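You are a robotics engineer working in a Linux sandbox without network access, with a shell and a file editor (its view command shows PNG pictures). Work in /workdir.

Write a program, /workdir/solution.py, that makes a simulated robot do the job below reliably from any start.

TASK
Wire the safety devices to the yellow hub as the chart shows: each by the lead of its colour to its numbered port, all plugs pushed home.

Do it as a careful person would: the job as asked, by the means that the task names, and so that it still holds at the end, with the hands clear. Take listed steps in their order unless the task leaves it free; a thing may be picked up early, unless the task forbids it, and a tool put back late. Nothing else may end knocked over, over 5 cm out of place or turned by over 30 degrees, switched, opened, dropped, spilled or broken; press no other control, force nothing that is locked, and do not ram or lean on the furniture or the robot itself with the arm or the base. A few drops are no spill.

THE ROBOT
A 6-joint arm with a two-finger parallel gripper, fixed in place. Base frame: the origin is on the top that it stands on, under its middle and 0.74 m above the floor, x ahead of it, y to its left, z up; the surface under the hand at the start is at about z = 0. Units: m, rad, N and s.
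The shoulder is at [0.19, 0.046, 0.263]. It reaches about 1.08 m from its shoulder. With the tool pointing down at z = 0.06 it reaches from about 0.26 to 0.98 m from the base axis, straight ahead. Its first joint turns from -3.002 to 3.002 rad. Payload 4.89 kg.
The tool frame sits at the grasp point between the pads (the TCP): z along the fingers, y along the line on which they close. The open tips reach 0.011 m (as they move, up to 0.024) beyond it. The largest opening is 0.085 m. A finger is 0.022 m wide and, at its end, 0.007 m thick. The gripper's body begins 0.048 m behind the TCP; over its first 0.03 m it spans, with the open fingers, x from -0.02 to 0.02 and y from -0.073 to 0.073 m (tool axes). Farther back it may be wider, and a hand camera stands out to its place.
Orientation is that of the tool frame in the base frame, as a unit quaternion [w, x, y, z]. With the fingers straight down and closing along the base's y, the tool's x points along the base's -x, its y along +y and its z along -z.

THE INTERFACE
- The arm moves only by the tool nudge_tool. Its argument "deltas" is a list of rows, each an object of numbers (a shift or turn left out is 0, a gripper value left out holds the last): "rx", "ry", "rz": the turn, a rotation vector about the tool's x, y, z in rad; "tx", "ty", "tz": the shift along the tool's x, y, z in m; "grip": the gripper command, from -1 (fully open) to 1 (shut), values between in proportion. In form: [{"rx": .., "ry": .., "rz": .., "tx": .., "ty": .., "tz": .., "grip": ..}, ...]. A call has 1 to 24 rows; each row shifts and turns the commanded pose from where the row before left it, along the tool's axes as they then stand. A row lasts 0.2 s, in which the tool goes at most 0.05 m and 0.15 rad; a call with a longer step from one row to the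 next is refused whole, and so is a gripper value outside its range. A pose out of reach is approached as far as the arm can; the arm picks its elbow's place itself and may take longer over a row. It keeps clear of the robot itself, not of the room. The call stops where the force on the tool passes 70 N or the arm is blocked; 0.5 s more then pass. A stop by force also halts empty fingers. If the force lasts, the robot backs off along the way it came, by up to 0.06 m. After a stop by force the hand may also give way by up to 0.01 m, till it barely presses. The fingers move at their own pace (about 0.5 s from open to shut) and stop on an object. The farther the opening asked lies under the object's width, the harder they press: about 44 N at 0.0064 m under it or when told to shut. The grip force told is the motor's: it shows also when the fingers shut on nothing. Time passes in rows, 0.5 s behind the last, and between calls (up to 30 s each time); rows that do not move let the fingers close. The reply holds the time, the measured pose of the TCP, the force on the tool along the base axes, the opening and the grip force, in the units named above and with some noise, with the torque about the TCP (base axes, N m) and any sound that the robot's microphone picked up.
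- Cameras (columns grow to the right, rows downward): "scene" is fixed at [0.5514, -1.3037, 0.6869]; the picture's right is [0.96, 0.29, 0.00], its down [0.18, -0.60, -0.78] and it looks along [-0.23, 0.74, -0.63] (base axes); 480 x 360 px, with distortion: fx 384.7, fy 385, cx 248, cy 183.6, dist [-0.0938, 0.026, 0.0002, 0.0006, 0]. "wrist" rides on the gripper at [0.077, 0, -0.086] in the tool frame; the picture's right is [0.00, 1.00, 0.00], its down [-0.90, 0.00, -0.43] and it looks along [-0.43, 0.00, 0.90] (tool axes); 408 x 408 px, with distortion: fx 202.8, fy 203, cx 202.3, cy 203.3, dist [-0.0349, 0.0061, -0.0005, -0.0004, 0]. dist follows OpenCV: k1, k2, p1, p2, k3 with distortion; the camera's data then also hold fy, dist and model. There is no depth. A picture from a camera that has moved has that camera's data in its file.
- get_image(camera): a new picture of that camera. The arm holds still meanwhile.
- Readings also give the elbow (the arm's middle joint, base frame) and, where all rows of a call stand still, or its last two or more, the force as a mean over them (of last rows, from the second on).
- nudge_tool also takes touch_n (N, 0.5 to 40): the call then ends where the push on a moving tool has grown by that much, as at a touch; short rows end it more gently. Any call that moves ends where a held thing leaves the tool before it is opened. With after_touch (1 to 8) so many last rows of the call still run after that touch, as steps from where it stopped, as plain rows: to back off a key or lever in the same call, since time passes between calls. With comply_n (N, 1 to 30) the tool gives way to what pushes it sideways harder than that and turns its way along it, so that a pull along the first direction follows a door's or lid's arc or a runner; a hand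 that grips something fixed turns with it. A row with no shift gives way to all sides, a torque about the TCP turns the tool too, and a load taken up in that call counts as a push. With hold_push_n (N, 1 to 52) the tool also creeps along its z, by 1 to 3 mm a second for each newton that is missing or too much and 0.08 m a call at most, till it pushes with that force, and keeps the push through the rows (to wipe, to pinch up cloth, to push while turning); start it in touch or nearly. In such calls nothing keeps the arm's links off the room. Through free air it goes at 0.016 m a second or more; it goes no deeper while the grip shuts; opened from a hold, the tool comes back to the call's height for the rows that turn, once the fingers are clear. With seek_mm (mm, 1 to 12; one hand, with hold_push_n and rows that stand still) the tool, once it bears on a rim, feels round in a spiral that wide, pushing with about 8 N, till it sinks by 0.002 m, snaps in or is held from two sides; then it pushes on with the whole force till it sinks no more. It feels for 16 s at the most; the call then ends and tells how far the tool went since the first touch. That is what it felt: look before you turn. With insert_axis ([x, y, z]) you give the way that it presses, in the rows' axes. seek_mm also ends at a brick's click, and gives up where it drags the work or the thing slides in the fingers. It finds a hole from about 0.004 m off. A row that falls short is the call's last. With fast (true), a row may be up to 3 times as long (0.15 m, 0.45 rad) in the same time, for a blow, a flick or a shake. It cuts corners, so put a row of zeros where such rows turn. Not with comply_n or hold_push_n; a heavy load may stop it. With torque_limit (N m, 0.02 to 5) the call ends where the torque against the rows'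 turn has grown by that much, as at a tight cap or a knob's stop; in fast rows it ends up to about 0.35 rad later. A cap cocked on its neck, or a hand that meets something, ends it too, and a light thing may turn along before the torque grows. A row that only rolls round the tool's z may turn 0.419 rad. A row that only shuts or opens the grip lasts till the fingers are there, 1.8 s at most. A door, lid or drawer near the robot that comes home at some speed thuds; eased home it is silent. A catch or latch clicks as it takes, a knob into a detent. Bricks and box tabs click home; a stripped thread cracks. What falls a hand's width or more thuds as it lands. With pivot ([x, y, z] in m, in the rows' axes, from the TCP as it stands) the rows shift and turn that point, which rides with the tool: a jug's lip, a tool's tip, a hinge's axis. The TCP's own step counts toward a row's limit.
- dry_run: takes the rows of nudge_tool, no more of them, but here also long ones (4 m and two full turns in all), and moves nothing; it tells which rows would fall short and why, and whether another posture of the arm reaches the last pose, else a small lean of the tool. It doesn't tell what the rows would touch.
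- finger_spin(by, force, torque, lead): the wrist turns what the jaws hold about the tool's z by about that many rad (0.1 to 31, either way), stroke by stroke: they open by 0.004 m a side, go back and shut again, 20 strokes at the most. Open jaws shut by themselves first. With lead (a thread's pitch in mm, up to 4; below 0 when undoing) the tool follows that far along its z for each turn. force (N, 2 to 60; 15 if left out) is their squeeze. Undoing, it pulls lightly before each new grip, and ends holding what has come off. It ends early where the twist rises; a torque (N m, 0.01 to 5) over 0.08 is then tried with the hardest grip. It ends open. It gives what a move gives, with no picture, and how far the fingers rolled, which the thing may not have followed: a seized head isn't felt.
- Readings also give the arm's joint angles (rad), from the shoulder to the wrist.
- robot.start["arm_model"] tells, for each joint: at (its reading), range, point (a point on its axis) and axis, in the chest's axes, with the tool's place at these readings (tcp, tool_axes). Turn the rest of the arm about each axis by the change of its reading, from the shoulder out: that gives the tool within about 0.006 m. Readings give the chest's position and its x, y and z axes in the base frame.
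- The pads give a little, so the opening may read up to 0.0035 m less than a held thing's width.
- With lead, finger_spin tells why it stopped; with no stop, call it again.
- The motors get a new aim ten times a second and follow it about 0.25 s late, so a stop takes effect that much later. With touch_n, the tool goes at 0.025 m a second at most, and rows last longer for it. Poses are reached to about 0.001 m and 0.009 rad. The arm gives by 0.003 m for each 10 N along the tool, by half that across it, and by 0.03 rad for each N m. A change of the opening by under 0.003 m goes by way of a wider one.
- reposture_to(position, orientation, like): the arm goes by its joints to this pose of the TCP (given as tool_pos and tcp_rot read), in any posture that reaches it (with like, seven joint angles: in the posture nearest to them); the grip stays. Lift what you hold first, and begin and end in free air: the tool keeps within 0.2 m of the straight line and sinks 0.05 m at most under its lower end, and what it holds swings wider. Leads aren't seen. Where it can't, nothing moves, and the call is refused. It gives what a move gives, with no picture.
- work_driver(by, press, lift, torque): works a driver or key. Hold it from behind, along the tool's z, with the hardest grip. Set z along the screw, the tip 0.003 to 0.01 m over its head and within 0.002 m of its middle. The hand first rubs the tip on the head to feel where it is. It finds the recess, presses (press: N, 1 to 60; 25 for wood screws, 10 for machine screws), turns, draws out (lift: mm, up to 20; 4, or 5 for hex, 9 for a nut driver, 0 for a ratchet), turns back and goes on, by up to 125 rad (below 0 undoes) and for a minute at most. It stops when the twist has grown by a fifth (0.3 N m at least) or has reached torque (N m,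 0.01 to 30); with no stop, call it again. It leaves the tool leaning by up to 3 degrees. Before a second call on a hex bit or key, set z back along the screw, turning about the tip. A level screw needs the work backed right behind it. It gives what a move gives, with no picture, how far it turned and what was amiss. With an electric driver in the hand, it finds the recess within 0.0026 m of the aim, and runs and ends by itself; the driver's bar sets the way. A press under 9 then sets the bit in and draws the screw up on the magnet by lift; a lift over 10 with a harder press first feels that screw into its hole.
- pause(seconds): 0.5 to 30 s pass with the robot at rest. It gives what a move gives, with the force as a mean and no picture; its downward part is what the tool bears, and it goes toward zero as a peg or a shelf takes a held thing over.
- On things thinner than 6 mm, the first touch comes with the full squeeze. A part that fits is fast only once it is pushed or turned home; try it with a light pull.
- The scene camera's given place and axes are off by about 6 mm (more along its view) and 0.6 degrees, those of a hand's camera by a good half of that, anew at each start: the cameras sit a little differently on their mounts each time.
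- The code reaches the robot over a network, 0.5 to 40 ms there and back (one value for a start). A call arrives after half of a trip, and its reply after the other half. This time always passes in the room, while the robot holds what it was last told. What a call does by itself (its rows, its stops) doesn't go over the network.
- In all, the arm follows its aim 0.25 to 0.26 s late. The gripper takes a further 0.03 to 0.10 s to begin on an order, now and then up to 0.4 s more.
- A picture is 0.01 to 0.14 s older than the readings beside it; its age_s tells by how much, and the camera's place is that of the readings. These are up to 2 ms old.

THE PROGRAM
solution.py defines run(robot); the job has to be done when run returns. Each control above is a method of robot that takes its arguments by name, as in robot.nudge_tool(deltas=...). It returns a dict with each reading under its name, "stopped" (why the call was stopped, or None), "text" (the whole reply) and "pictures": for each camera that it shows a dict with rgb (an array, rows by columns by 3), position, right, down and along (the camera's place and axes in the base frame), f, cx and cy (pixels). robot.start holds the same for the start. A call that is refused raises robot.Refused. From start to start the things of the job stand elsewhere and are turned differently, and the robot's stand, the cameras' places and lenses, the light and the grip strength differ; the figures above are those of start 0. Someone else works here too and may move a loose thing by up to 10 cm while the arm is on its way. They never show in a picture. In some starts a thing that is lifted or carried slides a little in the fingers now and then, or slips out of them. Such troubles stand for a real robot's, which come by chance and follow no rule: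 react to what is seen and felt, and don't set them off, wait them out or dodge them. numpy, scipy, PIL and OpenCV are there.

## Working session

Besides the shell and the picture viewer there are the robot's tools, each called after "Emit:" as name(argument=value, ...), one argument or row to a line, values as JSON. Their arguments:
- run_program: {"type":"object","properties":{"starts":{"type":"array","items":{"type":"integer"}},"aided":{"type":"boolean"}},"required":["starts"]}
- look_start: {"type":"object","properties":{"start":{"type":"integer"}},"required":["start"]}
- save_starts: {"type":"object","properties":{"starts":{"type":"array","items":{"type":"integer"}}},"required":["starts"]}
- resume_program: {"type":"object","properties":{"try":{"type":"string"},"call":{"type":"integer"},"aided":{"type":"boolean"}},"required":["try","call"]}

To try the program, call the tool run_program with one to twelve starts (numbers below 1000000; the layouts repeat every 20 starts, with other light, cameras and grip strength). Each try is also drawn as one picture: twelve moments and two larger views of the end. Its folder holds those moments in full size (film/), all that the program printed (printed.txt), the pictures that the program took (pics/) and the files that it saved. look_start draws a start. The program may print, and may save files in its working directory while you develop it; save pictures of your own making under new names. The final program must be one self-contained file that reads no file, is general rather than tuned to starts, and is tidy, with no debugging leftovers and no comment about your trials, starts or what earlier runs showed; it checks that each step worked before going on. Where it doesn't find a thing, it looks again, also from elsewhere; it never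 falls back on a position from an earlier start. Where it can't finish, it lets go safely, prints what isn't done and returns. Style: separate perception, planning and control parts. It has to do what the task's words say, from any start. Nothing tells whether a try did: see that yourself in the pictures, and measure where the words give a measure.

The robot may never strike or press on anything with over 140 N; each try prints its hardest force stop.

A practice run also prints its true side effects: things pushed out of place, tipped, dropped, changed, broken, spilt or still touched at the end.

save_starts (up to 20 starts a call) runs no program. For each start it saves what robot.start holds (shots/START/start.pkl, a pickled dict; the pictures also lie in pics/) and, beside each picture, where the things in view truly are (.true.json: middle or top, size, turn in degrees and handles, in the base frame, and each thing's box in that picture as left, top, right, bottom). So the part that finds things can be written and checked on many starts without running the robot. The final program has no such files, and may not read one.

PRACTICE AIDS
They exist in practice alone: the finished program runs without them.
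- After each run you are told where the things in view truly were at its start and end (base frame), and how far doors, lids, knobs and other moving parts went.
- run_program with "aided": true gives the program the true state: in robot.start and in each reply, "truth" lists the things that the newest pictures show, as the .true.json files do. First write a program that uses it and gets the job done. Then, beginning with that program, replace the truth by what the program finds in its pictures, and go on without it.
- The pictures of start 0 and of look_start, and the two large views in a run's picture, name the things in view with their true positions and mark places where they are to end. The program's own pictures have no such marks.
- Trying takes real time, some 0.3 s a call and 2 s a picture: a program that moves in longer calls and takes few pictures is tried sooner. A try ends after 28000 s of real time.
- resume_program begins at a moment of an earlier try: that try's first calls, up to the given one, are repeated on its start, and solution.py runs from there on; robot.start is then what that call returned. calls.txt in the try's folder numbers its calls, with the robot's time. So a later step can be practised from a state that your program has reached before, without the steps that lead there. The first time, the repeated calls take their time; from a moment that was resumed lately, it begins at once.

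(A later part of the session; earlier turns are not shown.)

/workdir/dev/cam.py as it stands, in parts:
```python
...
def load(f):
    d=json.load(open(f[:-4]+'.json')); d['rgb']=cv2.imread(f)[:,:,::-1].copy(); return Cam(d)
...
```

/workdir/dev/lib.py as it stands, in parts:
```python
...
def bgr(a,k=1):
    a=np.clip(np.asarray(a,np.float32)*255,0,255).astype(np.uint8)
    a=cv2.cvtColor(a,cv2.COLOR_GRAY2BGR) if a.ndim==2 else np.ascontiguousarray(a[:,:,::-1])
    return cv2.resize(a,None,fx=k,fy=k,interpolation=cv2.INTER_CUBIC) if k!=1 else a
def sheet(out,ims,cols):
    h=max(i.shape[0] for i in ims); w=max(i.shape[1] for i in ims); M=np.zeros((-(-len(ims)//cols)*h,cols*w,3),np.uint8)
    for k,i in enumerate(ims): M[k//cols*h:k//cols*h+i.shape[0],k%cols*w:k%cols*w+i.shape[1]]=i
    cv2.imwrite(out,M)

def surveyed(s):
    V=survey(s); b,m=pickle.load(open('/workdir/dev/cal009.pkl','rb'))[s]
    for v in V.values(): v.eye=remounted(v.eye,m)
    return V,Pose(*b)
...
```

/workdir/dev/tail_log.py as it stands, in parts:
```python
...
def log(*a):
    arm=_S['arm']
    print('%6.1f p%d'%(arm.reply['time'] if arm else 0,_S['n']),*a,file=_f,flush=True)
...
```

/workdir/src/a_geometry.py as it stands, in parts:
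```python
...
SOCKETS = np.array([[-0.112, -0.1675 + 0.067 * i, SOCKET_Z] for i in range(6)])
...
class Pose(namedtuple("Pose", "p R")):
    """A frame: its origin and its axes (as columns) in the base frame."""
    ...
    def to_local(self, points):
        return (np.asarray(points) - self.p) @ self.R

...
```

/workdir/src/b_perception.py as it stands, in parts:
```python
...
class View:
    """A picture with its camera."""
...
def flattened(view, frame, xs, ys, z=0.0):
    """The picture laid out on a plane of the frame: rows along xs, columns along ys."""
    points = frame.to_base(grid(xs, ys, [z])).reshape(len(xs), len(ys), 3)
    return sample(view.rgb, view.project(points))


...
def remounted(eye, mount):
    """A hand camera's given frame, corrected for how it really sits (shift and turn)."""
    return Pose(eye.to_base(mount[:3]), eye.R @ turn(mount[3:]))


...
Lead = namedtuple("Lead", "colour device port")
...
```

View /workdir/runs/010_start0/film.png

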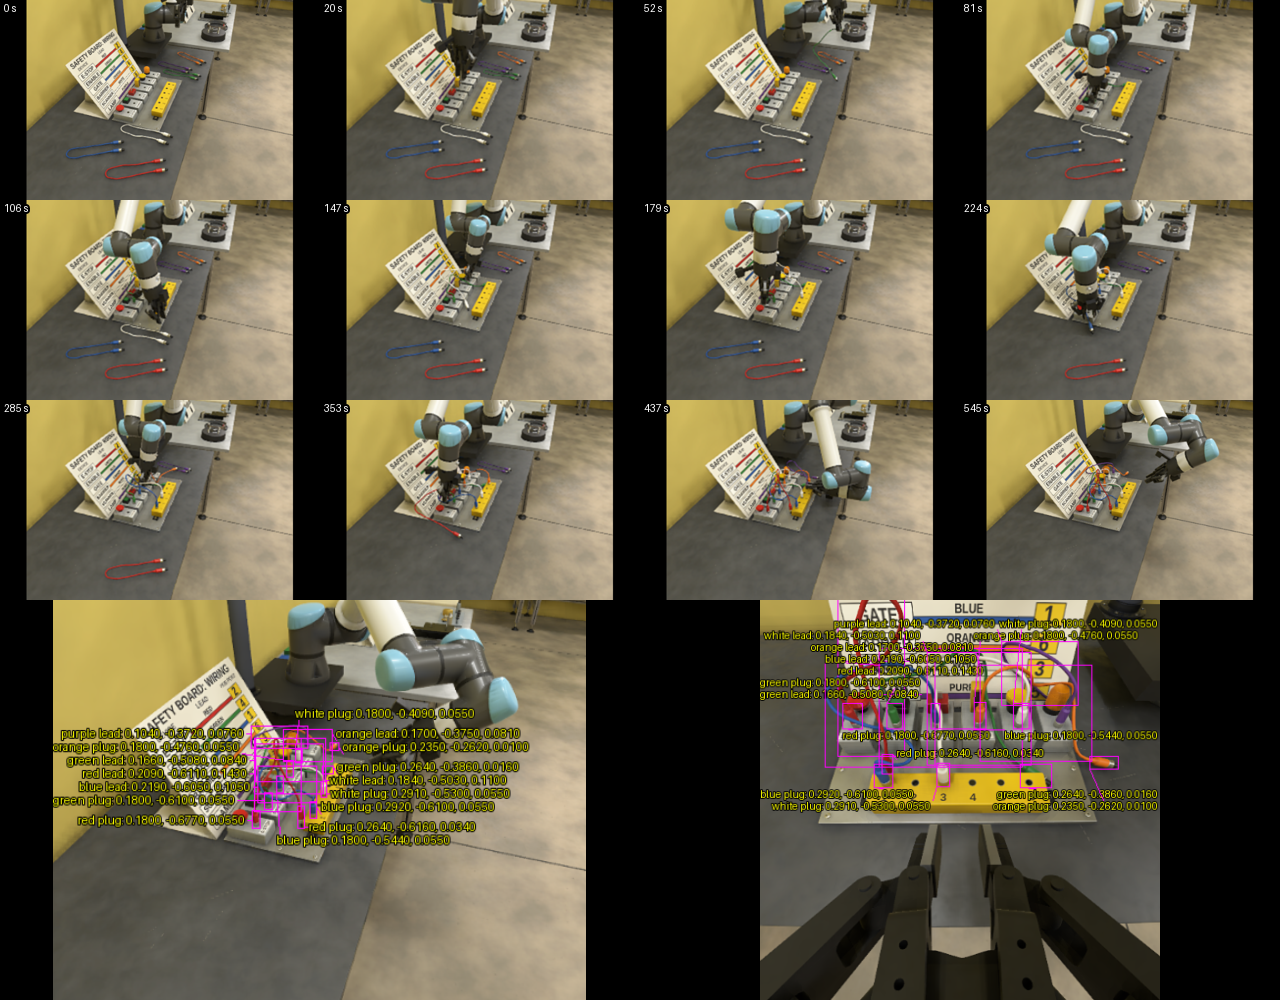

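```bash
cd /workdir && cat > dev/brief.sh <<'EOF'
#!/bin/sh
# brief.sh run start
grep -v -e 'inhand' -e 'at grasp' -e ' held ' -e "heard: snap'\] stopped" -e "\* \['heard: pop" -e ' chart ' /workdir/runs/$1_start$2/log.txt | sed -e "s/Lead(colour=//" -e "s/, device=/ d/" -e "s/, port=/ p/" -e 's/  */ /g' | cut -c1-${3:-170}
EOF
chmod +x dev/brief.sh; dev/brief.sh 010 1 150 | sed -n '9,200p'
```

```text
 35.9 p11 see purple [10, 11] | [0.078 0.367 0.007] yaw 34 sl -0 q 0.82 | [0.101 0.332 0.007] yaw 34 sl 0 q 0.82 
 35.9 p11 == 'green' d1 p3) 35.9
 42.2 p13 see green [12, 13] | [0.079 0.192 0.007] yaw 2 sl 0 q 0.84 err [ 1.1 -0.3 -1.1] 1 tsl 1 | [0.077 0.234 0.007] yaw 2 sl 0 q 0.84 err [ 1.1 -0
 45.8 p14 see green [12, 13, 14] | [0.079 0.192 0.007] yaw 2 sl -0 q 0.82 err [ 1.2 -0.4 -1.1] 1 tsl 1 last 0.78
 66.0 p16 pushed [ -1.9 0.8 -16.5] ['heard: snap'] 0.0141 66.0
 73.4 p16 pulled ['heard: pop'] 0.0144
 82.3 p17 pushed [ -0. 0.1 -11.8] ['heard: snap'] 0.0144 82.3
 85.0 p17 == 'green' d1 p3) 85.0
 88.1 p19 see green [18, 19] | [-0.062 0.08 0.028] yaw 43 sl 27 q 0.87 err [ 1.2 -1. 0.7] -23 tsl 30 
 88.1 p19 SETBACK the green plug cannot be gripped where it lies
 88.1 p19 == 'green' d1 p3) 88.1
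 93.0 p21 see green [20, 21] | [-0.063 0.08 0.028] yaw 44 sl 24 q 0.88 err [ 1. -0.7 0.8] -22 tsl 30 
 93.0 p21 SETBACK the green plug cannot be gripped where it lies
 93.0 p21 == 'green' d1 p3) 93.0
 97.6 p23 see green [22, 23] | [-0.063 0.08 0.027] yaw 44 sl 25 q 0.89 err [ 0.9 -0.9 -0.2] -22 tsl 30 
 97.6 p23 SETBACK the green plug cannot be gripped where it lies
 97.6 p23 == 'white' d4 p2) 97.6
 104.0 p25 see white [24, 25] | [-0.061 -0.263 0.007] yaw 2 sl -0 q 0.90 err [ 0.7 -0.9 -0.1] -0 tsl 0 | [-0.06 -0.306 0.007] yaw 3 sl -0 q 0.88 err [
 109.3 p26 see white [24, 25, 26] | [-0.061 -0.263 0.007] yaw 2 sl 0 q 0.87 err [ 1. -0.8 -0.1] 0 tsl 0 last 0.82
 127.6 p28 pushed [ -0.8 0.4 -16.2] ['heard: snap'] 0.0138 127.6
 135.0 p28 pulled ['heard: pop'] 0.0139
 151.2 p29 pushed [ -2. 1.3 -12.5] ['heard: snap'] 0.0139 151.2
 153.9 p29 == 'white' d4 p2) 153.9
 156.8 p31 see white [30, 31] | [-0.066 -0.166 0.03 ] yaw -58 sl 34 q 0.86 err [1.8 0.1 1.1] -13 tsl 33 
 156.8 p31 SETBACK the white plug cannot be gripped where it lies
 156.8 p31 == 'white' d4 p2) 156.8
 162.0 p33 see white [32, 33] | [-0.065 -0.165 0.025] yaw -59 sl 28 q 0.75 err [ 2.4 0.8 -2.8] -14 tsl 33 
 162.0 p33 SETBACK the white plug cannot be gripped where it lies
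 162.0 p33 == 'white' d4 p2) 162.0
 167.6 p35 see white [34, 35] | [-0.065 -0.165 0.024] yaw -59 sl 26 q 0.72 err [ 2.1 0.6 -3.9] -14 tsl 33 
 167.6 p35 SETBACK the white plug cannot be gripped where it lies
 167.6 p35 == 'blue' d2 p0) 167.6
 174.7 p37 see blue [36, 37] | [ 0.062 -0.383 0.007] yaw 13 sl 0 q 0.87 err [ 0.9 -0.9 -0.1] 1 tsl 0 | [ 0.053 -0.342 0.007] yaw 12 sl -0 q 0.86 err [
 178.9 p38 see blue [36, 37, 38] | [ 0.054 -0.342 0.007] yaw 12 sl -0 q 0.83 err [ 0.4 -0.7 -0.1] -0 tsl 0 last 0.79
 197.0 p40 pushed [ -0.6 0.6 -15.7] ['heard: snap'] 0.0139 197.0
 203.8 p40 pulled ['heard: pop'] 0.0141
 212.8 p41 pushed [ 0.6 0.4 -12.2] ['heard: snap'] 0.0141 212.8
 215.5 p41 == 'blue' d2 p0) 215.5
 218.4 p43 see blue [42, 43] | [-0.063 -0.338 0.014] yaw -66 sl 9 q 0.85 err [ 1.5 -0.2 -0.3] 45 tsl 22 
 223.0 p44 see blue [42, 43, 44] | [-0.062 -0.337 0.016] yaw -69 sl 12 q 0.82 err [1.7 0.5 1. ] 42 tsl 22 last 0.76
 227.2 p44 * [] [0.9, 2.1, 7.8]
 254.5 p46 * [] [-1.9, -2.5, 7.1]
 254.5 p46 pushed [ 0.8 -4.1 -20. ] [] 0.0144 254.5
 258.3 p46 SETBACK the blue plug did not go into its port
 258.3 p46 == 'blue' d2 p0) 258.3
 263.0 p48 see blue [47, 48] | [-0.019 -0.113 0.049] yaw 13 sl 7 q 0.82 err [ 0.7 1.7 -1.4] 7 tsl 10 
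 266.5 p49 see blue [47, 48, 49] | [-0.02 -0.115 0.051] yaw 15 sl 9 q 0.89 err [ 0.1 -0.5 0.7] 9 tsl 10 last 0.88
 282.1 p51 pushed [ 0.8 0.3 -15. ] ['heard: snap'] 0.0139 282.1
 284.3 p51 == 'orange' d3 p5) 284.3
 289.3 p53 see orange [52, 53] | [0.039 0.471 0.007] yaw 16 sl -5 q 0.80 err [ 1.4 -0.2 0.4] -3 tsl 0 | [0.053 0.431 0.007] yaw 17 sl -6 q 0.79 err [ 
 293.5 p54 see orange [52, 53, 54] | [0.052 0.431 0.008] yaw 18 sl -5 q 0.87 err [ 0.3 -1.5 1.2] -1 tsl 0 last 0.85
 297.7 p54 SETBACK not written
 300.0 p54 == 'orange' d3 p5) 300.0
 302.9 p56 see orange [55, 56] | [0.039 0.471 0.007] yaw 19 sl 0 q 0.90 err [ 0.9 -0.4 -0.1] 0 tsl 0 | [0.053 0.43 0.007] yaw 18 sl 0 q 0.88 err [ 1.1
 306.1 p57 see orange [55, 56, 57] | [0.053 0.43 0.007] yaw 18 sl -0 q 0.86 err [ 1.1 -0.5 -0.1] 0 tsl 0 last 0.80
 324.5 p59 pushed [ -2.4 0.2 -16.7] ['heard: snap'] 0.0147 324.5
 331.8 p59 pulled ['heard: pop'] 0.0151
 353.5 p60 * [] [-0.1, -1.5, 11.0]
 353.5 p60 pushed [ 1.4 0. -10.3] [] 0.0146 353.5
 357.5 p60 SETBACK the orange plug did not go into its device
 357.5 p60 == 'orange' d3 p5) 357.5
 361.9 p62 see orange [61, 62] | [-0.084 0.271 0.007] yaw 39 sl 0 q 0.90 err [ 1.5 -1.2 -0.1] -1 tsl 0 
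 365.5 p63 see orange [61, 62, 63] | [-0.084 0.272 0.007] yaw 40 sl -0 q 0.90 err [ 1.2 -1. -0.1] 0 tsl 0 last 0.88
 368.5 p63 * [] [3.5, 0.3, 12.3]
 369.4 p63 * [] [2.8, -2.2, 12.7]
 385.2 p65 pushed [ -2.3 1.2 -16.3] ['heard: snap'] 0.0147 385.2
 393.0 p65 pulled ['heard: pop'] 0.0142
 407.9 p66 pushed [-0.5 -1.7 -9.5] [] 0.0142 407.9
 411.9 p66 SETBACK the orange plug did not go into its device
 411.9 p66 == 'orange' d3 p5) 411.9
 415.1 p68 see orange [67, 68] | [-0.089 -0.006 0.056] yaw 117 sl -0 q 0.80 err [2.3 5.6 8.4] -0 tsl 0 | [-0.122 0.047 0.069] yaw 93 sl 66 q 0.75 err 
 424.7 p69 see orange [67, 68, 69] | [-0.09 -0.007 0.054] yaw 114 sl -6 q 0.74 err [1.6 4.5 6. ] -3 tsl 0 last 0.60
 456.1 p71 pushed [ 11.7 -0.5 -23.8] [] 0.0143 456.1
 460.0 p71 SETBACK the orange plug did not go into its port
 460.0 p71 == 'red' d0 p1) 460.0
 464.1 p71 * ['heard: thud'] [1.2, 0.5, -0.2]
 465.5 p73 see red [72, 73] | [-0.103 -0.43 0.007] yaw -60 sl 0 q 0.89 err [ 1.1 1.1 -0.1] 0 tsl 0 | [-0.041 -0.355 0.007] yaw -39 sl 0 q 0.88 err [ 0
 470.6 p74 see red [72, 73, 74] | [-0.041 -0.356 0.007] yaw -40 sl -5 q 0.87 err [0.8 0.7 0.8] -1 tsl 0 last 0.87
 489.7 p76 pushed [ 1.4 0.2 -13.4] [] 0.014 489.7
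 493.3 p76 SETBACK the red plug did not go into its port
 493.3 p76 == 'red' d0 p1) 493.3
 498.7 p78 see red [77, 78] truth [(array([-0.035, -0.258, 0.011]), 74), (array([ 0.003, -0.07 , 0.061]), 44)] 
 503.4 p80 see red [79, 80] | [-0.038 -0.259 0.007] yaw -42 sl 0 q 0.88 err [ 0.6 -3.9 -4.1] 11 tsl 16 | [ 0. -0.074 0.067] yaw 38 sl 42 q 0.86 err [ 
 508.8 p81 see red [79, 80, 81] | [-0.037 -0.256 0.012] yaw -48 sl 8 q 0.87 err [ 1.4 -0.7 0.6] 5 tsl 16 last 0.83
 528.3 p83 pushed [ 1.6 0.4 -5.2] [] 0.0149 528.3
 531.9 p83 SETBACK the red plug did not go into its port
 531.9 p83 == 'red' d0 p1) 531.9
 534.7 p83 * ['heard: thud'] [0.2, 0.4, -0.8]
 536.1 p85 see red [84, 85] | [ 0.047 -0.09 0.036] yaw -28 sl 40 q 0.80 err [-0.6 -2.2 7.7] -61 tsl 46 | [ 0.011 -0.05 0.048] yaw -64 sl -0 q 0.76 err
 541.4 p86 see red [84, 85, 86] | [ 0.012 -0.049 0.048] yaw -63 sl 0 q 0.77 err [0.7 1.5 0.9] -113 tsl 0 last 0.81
 558.6 p88 pushed [ 0.1 0.2 -14.4] ['heard: snap'] 0.0146 558.6
 566.0 p88 pulled ['heard: pop'] 0.0143
 573.7 p89 pushed [ 0.7 0.2 -12.3] ['heard: snap'] 0.0143 573.7
 576.4 p89 == 'red' d0 p1) 576.4
 579.4 p91 see red [90, 91] | [ 0.06 -0.09 0.021] yaw -17 sl 34 q 0.82 err [ 2.8 2.6 -1.8] -155 tsl 39 
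 583.1 p92 see red [90, 91, 92] | [ 0.059 -0.092 0.023] yaw -11 sl 39 q 0.88 err [1.7 0.4 0.5] -149 tsl 39 last 0.84
 598.8 p94 pushed [ 0.6 0.4 -15.3] ['heard: snap'] 0.0138 598.8
 601.1 p94 == 'purple' d5 p4) 601.1
 605.5 p96 see purple [95, 96] | [0.08 0.367 0.007] yaw 38 sl -0 q 0.84 | [0.094 0.327 0.007] yaw 34 sl -0 q 0.84 
 609.2 p97 see purple [95, 96, 97] | [0.08 0.367 0.007] yaw 38 sl -0 q 0.81 last 0.74
 613.2 p97 * [] stopped in row 1: the force on the tool passed its limit at 70 N (the [0.6, -0.7, 1.0]
 628.4 p99 pushed [ -2. 0.7 -16.6] ['heard: snap'] 0.0142 628.4
 635.8 p99 pulled ['heard: pop'] 0.0144
 645.4 p100 pushed [ -0.9 0.5 -12.4] ['heard: snap'] 0.0144 645.4
 648.1 p100 == 'purple' d5 p4) 648.1
 651.0 p102 see purple [101, 102] | [-0.026 0.151 0.02 ] yaw 39 sl 14 q 0.89 
 655.1 p103 see purple [101, 102, 103] | [-0.026 0.152 0.021] yaw 39 sl 13 q 0.88 last 0.87
 671.9 p105 pushed [ 0.5 0.5 -14.1] ['heard: snap'] 0.0139 671.9
```

```bash
cd /workdir && for s in 3 7; do echo "#### $s"; dev/brief.sh 010 $s 125 | sed -n '10,200p' | grep -v ' == ' | grep -v 'last 0' | sed -e 's/ err .*//' ; done | cut -c1-110
```

```text
#### 3
 40.7 p13 see green [12, 13] | [0.118 0.29 0.007] yaw 6 sl -0 q 0.85
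 61.8 p16 pushed [ 1.2 -1.6 -13.4] ['heard: snap'] 0.0138 61.8
 68.2 p16 pulled ['heard: pop'] 0.0142
 78.0 p17 pushed [ -0.1 -1.8 -12.3] ['heard: snap'] 0.0142 78.0
 83.5 p19 see green [18, 19] | [0.042 0.142 0.019] yaw 18 sl 22 q 0.84
 98.4 p22 see green [21, 22] | [0.025 0.147 0.022] yaw 24 sl 20 q 0.90
 117.3 p25 pushed [ 1.3 -1.7 -14.2] ['heard: snap'] 0.0142 117.3
 123.7 p27 see white [26, 27] | [-0.061 -0.268 0.007] yaw 13 sl 0 q 0.92
 138.9 p30 see white [29, 30] | [-0.07 -0.227 0.007] yaw 14 sl 0 q 0.92
 160.9 p33 pushed [ 1.2 -1.7 -14.4] ['heard: snap'] 0.0144 160.9
 167.3 p33 pulled ['heard: pop'] 0.0144
 176.7 p34 pushed [ 0.2 -1.7 -12.3] ['heard: snap'] 0.0144 176.7
 182.0 p36 see white [35, 36] | [-0.083 -0.114 0.029] yaw -90 sl 16 q 0.66 
 187.2 p38 see white [37, 38] | [-0.096 -0.103 0.053] yaw -91 sl 18 q 0.74 
 187.2 p38 SETBACK the white plug cannot be gripped where it lies
 192.7 p40 see white [39, 40] | [-0.094 -0.22 0.02 ] yaw -87 sl 35 q 0.82
 217.2 p43 pushed [ -1. -2. -13.5] ['heard: snap'] 0.0145 217.2
 225.4 p45 see blue [44, 45] | [-0.107 -0.382 0.007] yaw 10 sl 0 q 0.87
 249.2 p48 pushed [ 5.8 -2.1 -10.3] [] 0.014 249.2
 252.7 p48 SETBACK the blue plug did not go into its port
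 257.1 p50 see blue [49, 50] | [-0.083 -0.283 0.012] yaw -75 sl 10 q 0.87
 281.3 p53 pushed [ 3.3 -1.6 -6.5] [] 0.0148 281.3
 284.9 p53 SETBACK the blue plug did not go into its port
 289.9 p55 see blue [54, 55] | [ 0.028 -0.286 0.007] yaw -86 sl 0 q 0.85
 314.6 p58 pushed [ 2.9 -2. -11.4] ['heard: snap'] 0.0143 314.6
 321.0 p58 pulled ['heard: pop'] 0.0145
 329.3 p59 pushed [ 0.4 -1.7 -12.4] ['heard: snap'] 0.0139 329.3
 335.3 p61 see blue [60, 61] | [ 0.062 -0.1 0.023] yaw -27 sl 31 q 0.83
 354.1 p64 pushed [ 1.4 -1.7 -11. ] ['heard: snap'] 0.0139 354.1
 360.8 p66 see orange [65, 66] | [0.054 0.407 0.007] yaw -22 sl -0 q 0.91
 382.8 p69 pushed [ 1.3 -2.4 -12.8] ['heard: snap'] 0.0141 382.8
 390.0 p69 pulled ['heard: pop'] 0.0141
 397.9 p70 pushed [ -0.4 -1.8 -11.9] ['heard: snap'] 0.0141 397.9
 403.6 p72 see orange [71, 72] | [-0.049 0.202 0.02 ] yaw 55 sl 25 q 0.90
 427.2 p75 pushed [ 5.3 -2.1 -10. ] [] 0.0145 427.2
 430.7 p75 SETBACK the orange plug did not go into its port
 435.0 p77 see orange [76, 77] | [-0.064 0.102 0.033] yaw -11 sl 50 q 0.89
 453.4 p80 pushed [ 1.6 -1.7 -14.2] ['heard: snap'] 0.0155 453.4
 460.5 p82 see red [81, 82] | [ 0.117 -0.365 0.007] yaw -1 sl 0 q 0.90
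 478.2 p85 see red [84, 85] | [ 0.117 -0.365 0.007] yaw 1 sl -0 q 0.90
 502.5 p88 pushed [ 4.8 -1.8 -12.1] [] 0.0138 502.5
 506.0 p88 SETBACK the red plug did not go into its port
 511.1 p90 see red [89, 90] | [ 0.018 -0.254 0.007] yaw -39 sl -0 q 0.89
 536.4 p93 pushed [ 4.7 -2.3 -8.5] [] 0.0145 536.4
 539.9 p93 SETBACK the red plug did not go into its port
 544.2 p95 see red [94, 95] | [-0.01 -0.032 0.048] yaw -34 sl 0 q 0.89
 563.1 p98 pushed [ 0.8 -2.6 -7.5] [] 0.0153 563.1
 566.7 p98 SETBACK the red plug did not go into its port
 571.4 p100 see purple [99, 100] | [-0.018 0.364 0.007] yaw 11 sl 0 q 0.84 | [-0.01 0.322 0.007] yaw 11 sl 0 q
 579.4 p101 * [] [-0.6, 3.4, 12.2]
 579.4 p101 SETBACK not written
 585.1 p103 see purple [102, 103] | [-0.018 0.366 0.007] yaw 11 sl 0 q 0.83 | [-0.01 0.322 0.007] yaw 11 sl -0
 593.0 p104 * [] [-3.3, 7.5, 33.2]
 593.0 p104 SETBACK not written
 599.7 p106 see purple [105, 106] | [-0.018 0.367 0.007] yaw 13 sl 0 q 0.84 | [-0.01 0.323 0.007] yaw 11 sl -0
 608.7 p107 * [] stopped in row 1: the force on the tool passed its limit at 70 N (the [0.0, -0.6, -2.6]
 608.7 p107 SETBACK not written
 614.7 p109 see purple [108, 109] | [-0.018 0.368 0.007] yaw 12 sl 0 q 0.83 | [-0.01 0.322 0.007] yaw 11 sl 0 
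 624.0 p110 * [] stopped in row 1: the force on the tool passed its limit at 70 N (the [0.0, -0.3, 1.3]
 624.0 p110 SETBACK not written
#### 7
 39.6 p13 see green [12, 13] | [0.04 0.246 0.007] yaw 4 sl 0 q 0.84
 46.4 p14 * [] [3.4, 0.7, 7.6]
 47.1 p14 * [] stopped in row 1: the force on the tool passed its limit at 70 N (the [-0.4, -0.5, 0.2]
 50.4 p14 SETBACK the grip on the green plug failed
 53.2 p16 see green [15, 16] | [0.042 0.244 0.007] yaw 3 sl 0 q 0.84
 75.2 p19 pushed [ 1.7 1.5 -12.7] ['heard: snap'] 0.014 75.2
 82.4 p19 pulled ['heard: pop'] 0.0141
 90.9 p20 pushed [ -0.1 1.8 -12.4] ['heard: snap'] 0.0141 90.9
 96.2 p22 see green [21, 22] | [0.043 0.148 0.017] yaw 23 sl 15 q 0.83
 122.2 p25 pushed [ 6.6 2. -7.9] [] 0.0148 122.2
 125.8 p25 SETBACK the green plug did not go into its port
 130.0 p27 see green [26, 27] | [-0.056 0.007 0.025] yaw 19 sl 28 q 0.89
 149.8 p30 pushed [ 2.2 1.2 -11. ] ['heard: snap'] 0.0153 149.8
 156.3 p32 see white [31, 32] | [-0.086 -0.274 0.007] yaw 1 sl 0 q 0.90
 177.7 p35 pushed [ 2.5 1.1 -12.8] ['heard: snap'] 0.0142 177.7
 184.1 p35 pulled ['heard: pop'] 0.0142
 192.2 p36 pushed [ 0.2 1.6 -11.9] ['heard: snap'] 0.0142 192.2
 197.6 p38 see white [37, 38] | [-0.065 -0.185 0.023] yaw -66 sl 24 q 0.83
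 197.6 p38 SETBACK the white plug cannot be gripped where it lies
 203.3 p40 see white [39, 40] | [-0.066 -0.182 0.029] yaw -68 sl 29 q 0.82
 203.3 p40 SETBACK the white plug cannot be gripped where it lies
 208.5 p42 see white [41, 42] | [-0.064 -0.181 0.017] yaw -70 sl 9 q 0.75
 208.5 p42 SETBACK the white plug cannot be gripped where it lies
 215.0 p44 see blue [43, 44] | [ 0.023 -0.363 0.007] yaw -16 sl -0 q 0.87
 239.1 p47 pushed [ 1.7 1.2 -13.8] ['heard: snap'] 0.0145 239.1
 246.0 p47 pulled ['heard: pop'] 0.0147
 254.9 p48 pushed [ 0.4 1.8 -11.8] ['heard: snap'] 0.0143 254.9
 260.4 p50 see blue [49, 50] | [-0.062 -0.224 0.019] yaw -41 sl 26 q 0.89
 289.9 p53 pushed [ 4.1 1.3 -12.8] ['heard: snap'] 0.0153 289.9
 296.4 p55 see orange [54, 55] | [0.079 0.419 0.007] yaw 18 sl -0 q 0.89
 302.6 p56 * [] [-1.5, -1.5, 11.4]
 303.6 p56 * [] stopped in row 1: the force on the tool passed its limit at 70 N (the [1.3, 1.0, -0.1]
 316.4 p58 pushed [ 1.4 1.3 -11.9] ['heard: snap'] 0.0141 316.4
 323.6 p58 pulled ['heard: pop'] 0.0139
 331.4 p59 pushed [ -0.3 1.4 -12.5] ['heard: snap'] 0.0139 331.4
 337.6 p61 see orange [60, 61] | [-0.114 0.029 0.056] yaw -122 sl 23 q 0.61
 342.5 p63 see orange [62, 63] | [0.16 0.156 0.007] yaw 8 sl -0 q 0.82
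 364.1 p66 pushed [ 2.7 1.2 -13. ] ['heard: snap'] 0.0138 364.1
 371.6 p68 see red [67, 68] | [-0.044 -0.426 0.007] yaw 36 sl -0 q 0.90
 403.3 p71 pushed [ 1.1 0.9 -11.7] ['heard: snap'] 0.0146 403.3
 410.6 p71 pulled ['heard: pop'] 0.0145
 420.9 p72 pushed [ -0. 2.1 -11.9] ['heard: snap'] 0.0145 420.9
 426.6 p74 see red [73, 74] | [-0.066 -0.282 0.007] yaw -19 sl 0 q 0.88
 450.2 p77 pushed [ 4.2 1.5 -8. ] [] 0.0144 450.2
 453.7 p77 SETBACK the red plug did not go into its port
 458.0 p79 see red [78, 79] | [-0.028 -0.093 0.038] yaw -64 sl 75 q 0.85
 458.0 p79 SETBACK the red plug cannot be gripped where it lies
 462.7 p81 see red [80, 81] truth [(array([-0.026, -0.094, 0.035]), 10), (array([-0.11 , -0.166, 0.055]), 1)] 
 466.6 p83 see red [82, 83] | [-0.112 -0.16 0.064] yaw -72 sl 22 q 0.63
 471.7 p85 see red [84, 85] | [-0.029 -0.093 0.037] yaw -60 sl 76 q 0.86
 471.7 p85 SETBACK the red plug cannot be gripped where it lies
 477.4 p87 see purple [86, 87] | [0.001 0.318 0.007] yaw -81 sl 0 q 0.86 | [0.083 0.339 0.016] yaw -71 sl -5 q
 505.2 p90 pushed [ 5.3 1.2 -9.8] [] 0.0145 505.2
 508.7 p90 SETBACK the purple plug did not go into its port
 513.4 p92 see purple [91, 92] | [-0.035 0.205 0.016] yaw 81 sl 18 q 0.89 | [0.048 0.081 0.052] yaw 30 sl 55 q
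 544.1 p95 pushed [ 5.8 0.1 -6.5] [] 0.0153 544.1
 547.7 p95 SETBACK the purple plug did not go into its port
 552.0 p97 see purple [96, 97] | [0.056 0.081 0.007] yaw 82 sl 0 q 0.83 | [0.074 0.085 0.01 ] yaw 73 sl -13 q 
 559.8 p98 * [] [-3.3, -2.8, 17.3]
 560.6 p98 * [] stopped in row 1: the force on the tool passed its limit at 70 N (the [-1.0, -1.3, 3.5]
 562.9 p98 SETBACK the grip on the purple plug failed
 567.2 p100 see purple [99, 100] | [0.058 0.084 0.007] yaw 74 sl -0 q 0.88 | [0.078 0.086 0.009] yaw 89 sl -15
 575.6 p101 * [] [2.4, -0.7, 19.2]
 576.5 p101 * [] [1.8, 0.2, 22.1]
 590.3 p103 pushed [-4.1 -0.4 -1.8] [] 0.0003 590.3
 593.9 p103 SETBACK the purple plug did not go into its port
```

```bash
cd /workdir && cat >> dev/lib.py <<'EOF'

def rv(run,s,n,cal=True):
    d=pickle.load(open(f'/workdir/runs/{run}_start{s}/v{n:03d}.pkl','rb')); v=View(d['pic']); v.truth=d['truth']; v.tool=Pose(*d['tool']); v.time=d['time']; v.opening=d['opening']; v.n=n
    if cal and v.rgb.shape[0]==408: v.eye=remounted(v.eye,rcal(run,s)[2])
    return v
def rcal(run,s):
    c=pickle.load(open(f'/workdir/runs/{run}_start{s}/cal.pk','rb')); return Pose(*c[0]),Pose(*c[1]),c[2]
EOF
cat > tmp/t1.py <<'EOF'
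import sys; sys.path.insert(0,'/workdir/dev')
from lib import *
for s in (0,1,3,7):
    A=[];B=[];RR=[]
    for n in range(2,90):
        v=rv('010',s,n,False)
        A.append(np.c_[np.eye(3),v.tool.R]); B.append(v.eye.p-v.tool.p); RR.append(Rotation.from_matrix(v.tool.R.T@v.eye.R).as_rotvec())
    x,res,*_=np.linalg.lstsq(np.vstack(A),np.concatenate(B),rcond=None)
    print(s,x*1000,np.std(np.vstack(A)@x-np.concatenate(B))*1000,np.std(RR,0))
EOF
python3 tmp/t1.py; grep -n -i "seek" runs/010_start0/calls.txt | head -3 | cut -c1-400; ls runs/010_start0 | grep -v pkl
```

```text
0 [ -1.6918   1.229    0.5087  76.8321  -0.1762 -86.077 ] 0.17080583464560156 [0.0009 0.0014 0.0011]
1 [  2.1237  -0.6551   0.4886  76.8357   0.0642 -86.1724] 0.19412570598254494 [0.001  0.0009 0.0008]
3 [ -1.8201   0.7999   0.4719  76.8111   0.0326 -86.124 ] 0.1696992431509124 [0.0009 0.0008 0.001 ]
7 [  0.3732  -1.7653   0.4043  76.7947   0.0061 -86.1493] 0.17320152880794024 [0.0011 0.001  0.0009]
cal.pk
calls.txt
film
film.png
log.txt
pics
printed.txt
solution.py
```

```bash
cd /workdir && grep -h -B7 -e "slipped" -e "no longer" -e "grip on" runs/010_start3/log.txt | cut -c1-200 | head -40; echo; grep -h "sank\|felt" runs/00[58]_start0/printed.txt | cut -c1-330 | sort -u | head -6; sed -n '30,36p' runs/010_start0/calls.txt | cut -c1-250
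```

```text
SEEK 105.6 [-0.0009  0.0008 -0.0128] ['the tool went since the first touch: [0.0011, 0.0, -0.0066]', 'heard: snap', 'stopped in row 3: it sank and bears again, or is held from t']
SEEK 123.2 [ 0.0004  0.0013 -0.0123] ['the tool went since the first touch: [0.0002, 0.0009, -0.011', 'heard: snap', 'stopped in row 3: it sank and bears again, or is held from t']
SEEK 158.6 [ 0.0077 -0.0004 -0.0054] ['the tool went since the first touch: [0.0091, -0.0021, -0.00', 'stopped in row 3: it sank and bears again, or is held from t']
SEEK 23.0 [-0.0006  0.0028 -0.0124] ['the tool went since the first touch: [0.0011, 0.001, -0.0121', 'heard: snap', 'stopped in row 3: it sank and bears again, or is held from t']
SEEK 40.3 [ 0.0004 -0.0014 -0.0123] ['the tool went since the first touch: [0.0002, -0.0001, -0.00', 'heard: snap', 'stopped in row 3: it sank and bears again, or is held from t']
stopped in row 3: it sank and bears again, or is held from two sides; the commanded pose is now the measured one
30 48.6 s nudge_tool
31 49.7 s nudge_tool
32 52.5 s nudge_tool
33 56.4 s nudge_tool
34 56.5 s get_image
35 58.0 s nudge_tool
36 58.0 s get_image
```

```bash
cd /workdir && python3 - <<'EOF'
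import sys; sys.path.insert(0,'/workdir/dev')
from lib import *
ims=[bgr(rv('010',s,n).rgb) for s,n in ((0,15),(0,17),(0,19),(0,31),(0,42),(0,53),(0,64),(0,94),(3,36),(3,72),(3,95),(7,63))]
sheet('tmp/a.png',[i[:300] for i in ims],4)
EOF
```

```text
(no output)
```

View /workdir/tmp/a.png

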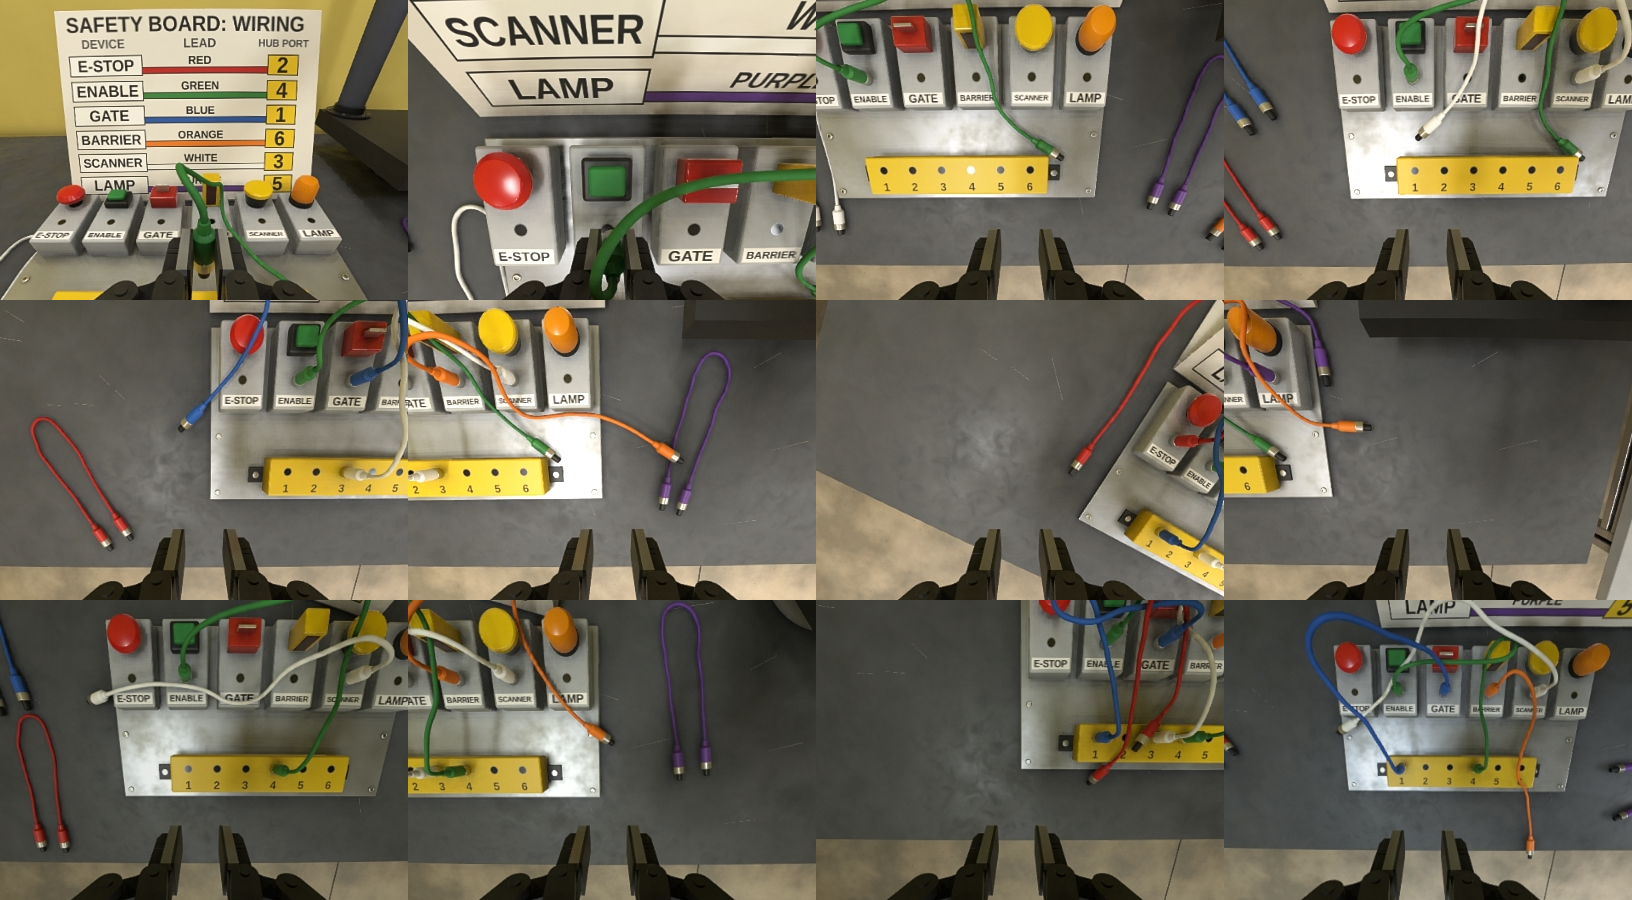

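```bash
cd /workdir && sed -n '/^  7[0-9]/,/^ 10[0-9]/p' runs/010_start3/log.txt | cut -c1-210; grep -n SETBACK runs/010_start3/log.txt | head -5; grep -h inhand runs/010_start[137]/log.txt | grep plug | sed -e 's/.*\[(//' | tr -d "a-z()'\n" | sed -e 's/  */ /g' -e 's/\] 0\.01[0-9]*/;/g' | cut -c1-3000
```

```text
  72.2 p17 inhand 17 [-0.0005  0.      0.0123] [-0.1752  0.      0.9845] [('green plug', array([ 1.1,  0.1, -0.6]), 1)] 0.0142
  78.0 p17    * ['heard: snap'] stopped in row 3: it sank and bears again, or is held from two sides;  [-0.5, -0.5, 1.8]
  78.0 p17 pushed [ -0.1  -1.8 -12.3] ['heard: snap'] 0.0142 78.0
  80.6 p17 == Lead(colour='green', device=1, port=3) 80.6
  83.5 p19 see green [18, 19]  | [0.042 0.142 0.019] yaw 18 sl 22 q 0.84 err [-2.2  1.9 -1.2] -147 tsl 30 
  87.0 p20 see green [18, 19, 20]  | [0.042 0.141 0.021] yaw 20 sl 28 q 0.85 err [-2.1  0.8  1. ] -144 tsl 30 last 0.89
  90.0 p20 at grasp [ 0.0008 -0.0001  0.02  ] [-0.1, -0.1, -0.4] 0.753844941435262 0.029
  90.9 p20 held Plug(middle=array([0.0007, 0.    , 0.0203]), axis=array([-0.9659, -0.    ,  0.259 ]), quality=0.8504954082199067) 74.98916374485343 0.0145
  93.4 p20    * [] stopped in row 1: the held thing left the tool; the commanded pose is  [0.3, -0.5, 0.6]
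  93.4 p20 SETBACK the arm was stopped: stopped in row 1: the held thing left the tool; the commanded pose is now the measured one
  95.6 p20 == Lead(colour='green', device=1, port=3) 95.6
  98.4 p22 see green [21, 22]  | [0.025 0.147 0.022] yaw 24 sl 20 q 0.90 err [-2.7  0.4 -0.6] -169 tsl 21 
 101.6 p23 see green [21, 22, 23]  | [0.025 0.147 0.022] yaw 25 sl 20 q 0.89 err [-2.6  0.6 -0.6] -169 tsl 21 last 0.89
31:  93.4 p20 SETBACK the arm was stopped: stopped in row 1: the held thing left the tool; the commanded pose is now the measured one
47: 133.9 p28 SETBACK the arm was stopped: stopped in row 7: the held thing left the tool; the commanded pose is now the measured one
65: 187.2 p38 SETBACK the white plug cannot be gripped where it lies
83: 252.7 p48 SETBACK the blue plug did not go into its port
92: 284.9 p53 SETBACK the blue plug did not go into its port
 , [0.4, 0.2, 1.2], 0; , [1.2, 0. , 0.9], 0; , [-1.7, 0. , -2.1], 0; , [-0. , 0. , 0.7], 0; , [ 0.6, -0.6, 1. ], 0; , [-1.4, -0. , -1.3], 1; , [-0.2, -0.2, 0.6], 1; , [0. , 0.3, 0.8], 1; , [-1.2, -0.4, -2. ], 1; , [-1. , 0.2, -0.2], 1; , [-0.9, 0.4, 0.6], 1; , [ 0.8, -0.3, 0.3], 0; , [ 0. , -0.1, 1.2], 1; , [-1.8, -0.3, -2. ], 0; , [1.4, 0.4, 0.9], 1; , [ 1.2, -0.4, 0.4], 2; , [-1.7, -0.3, -1.6], 0; , [-5.4, 0.1, 4.5], 7; , [-6.2, 0.5, 5. ], 7; , [-0.7, 0.2, 0.5], 4; , [-0.3, 0.1, 0.3], 4; , [ 0.1, -0. , 0.9], 8; , [-0.3, 0.4, 1.5], 8; , [ 0.1, 0. , -0.9], 0; , [-0.7, 0.2, -0.9], 0; , [-0.6, -0.3, -1.7], 2; , [-1.7, 0.2, 0.1], 0; , [-2. , -0.1, -0.1], 0; , [ 0.6, 0. , -0.9], 1; , [ 0.4, 0. , -1.2], 1; , [ 1.1, 0.1, -0.6], 1; , [-0.4, -0.3, -0.2], 4; , [-0.4, 0.4, -0. ], 4; , [0.3, 0.3, 0.3], 1; , [0.7, 0.2, 0.1], 0; , [ 0.5, 0.3, -1.5], 1; , [ 3. , 0.4, -0.8], 2; , [ 2.7, -0.2, -0.6], 2; , [-1.1, -0.1, -0.9], 5;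 , [-1.6, 0.1, -0.3], 5; , [ 0. , -0.2, -2.5], 7; , [ 0.3, 0.1, -3.3], 6; , [-0.5, -0.4, -2.6], 3; , [-0.8, 0.3, -3. ], 3; , [ 0.8, 0.5, -1.3], 2; , [ 0.5, 0.4, -2.3], 2; , [ 0.7, -0.1, -3.1], 2; , [ 1.4, -0.1, -1.8], 1; , [ 0.6, -0.1, -1.8], 1; , [ 1.5, 0.1, -1. ], 1; , [-0.6, 0.4, -0.2], 7; , [-0.4, -0. , 0.4], 7; , [-0.3, -0.4, -0.9], 3; , [ 0.3, 0.1, -1. ], 3; , [-1.1, 0.4, -1.1], 3; , [-1.4, -0.2, -1.7], 3; , [-1. , 0.4, -1.8], 6; , [-0.7, -0.5, -1.8], 6; , [ 0.2, 0. , -1.3], 0; , [ 1.1, 0.3, -0.9], 1; , [-0.1, 0.1, -1.6], 1; , [ 0.1, 0.2, -1.7], 1; , [ 1.4, 0.1, -1.4], 1; , [ 1.3, -0.6, -1.3], 11; , [ 1.4, 0.1, -0.6], 11; , [ 0.8, -0.1, -3.2], 0; , [ 0.8, 0.2, -2.7], 0; , [ 0.2, -0.4, -1.2], 0; , [ 0.3, 0.6, -1.1], 0; , [ 2.2, 0.2, -1.3], 2; , [-0.1, -0.1, -0.9], 1; , [ 0.7, 0.2, -0.9], 1; , [ 1.6, -0.2, -1.9], 1; , [-2.3, -0.1, -1.3], 3; , [-1.7, 0.1, -0.7], 3; , [ 1.2, 0.1, -2.7], 0; , [ 0.7, -0.1, -1.9], 0; , [ 1.5, -0.2, -1.3], 0; , [ 0.5, -0.4, -1.3], 1; , [-0. , -0.1, -0.9], 1; , [ 0.1, -0.1, -2.4], 1; , [ 0.4, -0.1, -3.4], 1; , [ 1.4, 0.1, -1.9], 1; , [ 1.2, 0.2, -0.4], 8; , [ 1.1, -0.5, -0.2], 8;
```

```bash
cd /workdir && python3 - <<'EOF'
import sys; sys.path.insert(0,'/workdir/dev')
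from lib import *
ims=[bgr(rv('010',s,n).rgb) for s,n in ((1,59),(1,60),(1,61),(1,66),(1,67),(0,80),(0,81),(0,82))]
sheet('tmp/a.png',[i[:330] for i in ims],4)
b,c,m=rcal('010',1); print(b.to_local(c.p), np.degrees(np.arctan2(*(b.R.T@c.R[:,0])[[0,1]])))
EOF
grep -A3 -e "p60 inh" -e "p66 inh" runs/010_start1/log.txt | cut -c1-200
```

```text
[-0.2536 -0.0383  0.0001] -16.511580812438442
 335.7 p60 inhand 60 [ 0.0007 -0.      0.0127] [-0.1714 -0.      0.9852] [('orange plug', array([-1.8, -0.3, -2. ]), 0)] 0.0151
 353.5 p60    * []  [-0.1, -1.5, 11.0]
 353.5 p60 pushed [  1.4   0.  -10.3] [] 0.0146 353.5
 357.5 p60 SETBACK the orange plug did not go into its device
--
 396.9 p66 inhand 66 [ 0.0007 -0.      0.013 ] [-0.1714 -0.      0.9852] [('orange plug', array([-1.7, -0.3, -1.6]), 0)] 0.0142
 407.9 p66 pushed [-0.5 -1.7 -9.5] [] 0.0142 407.9
 411.9 p66 SETBACK the orange plug did not go into its device
 411.9 p66 == Lead(colour='orange', device=3, port=5) 411.9
```

View /workdir/tmp/a.png

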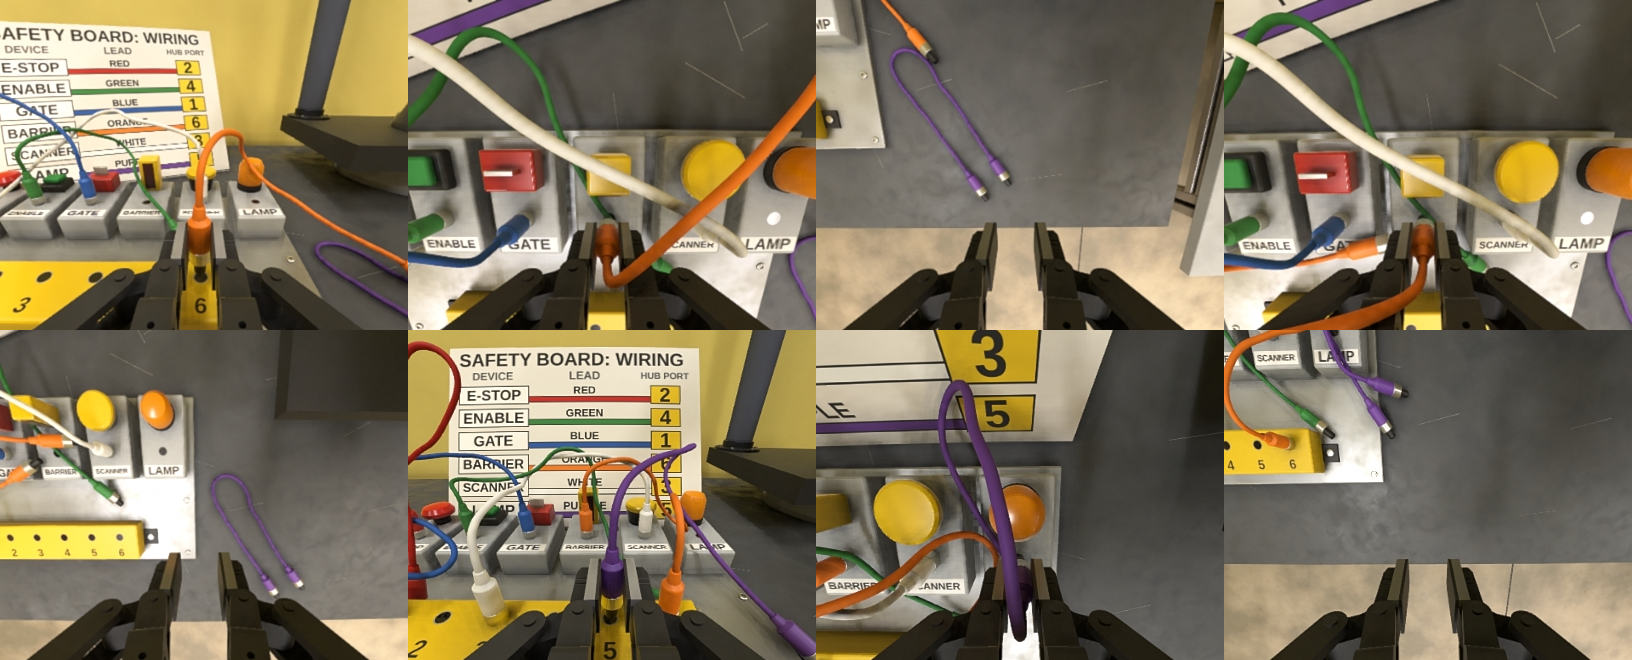

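```bash
cd /workdir && python3 - <<'EOF'
import sys; sys.path.insert(0,'/workdir/dev')
from lib import *
V,b=surveyed(0)
us=np.arange(-0.2,0.06,0.0005); vs=np.arange(-0.22,0.22,0.0005)
ims=[]
for name,z in (('cal3',0.041),('over',0.041)):
    im=bgr(flattened(V[name],b,us,vs,z))
    def P(u,v): return int((v-vs[0])/0.0005),int((u-us[0])/0.0005)
    cv2.rectangle(im,P(-0.015,-0.122),P(0.033,0.122),(255,0,255),1)
    for s in SOCKETS: cv2.rectangle(im,P(-0.175,s[1]-0.0245),P(-0.083,s[1]+0.0245),(255,0,255),1)
    ims.append(im)
sheet('tmp/a.png',ims,2); print(list(V))
for k,v in V.items(): print(k,b.to_local(v.eye.p))
EOF
```

```text
['over', 'chart', 'cal1', 'cal2', 'cal3', 'far', 'far2', 'near', 'near2']
over [0.0456 0.024  0.3711]
chart [0.066  0.0046 0.2789]
cal1 [0.0132 0.0849 0.2559]
cal2 [ 0.0189 -0.0816  0.2554]
cal3 [-0.0648 -0.0031  0.2761]
far [ 0.0602 -0.2396  0.3134]
far2 [ 0.0404 -0.2268  0.2751]
near [0.0834 0.2851 0.3128]
near2 [0.0806 0.3642 0.2888]
```

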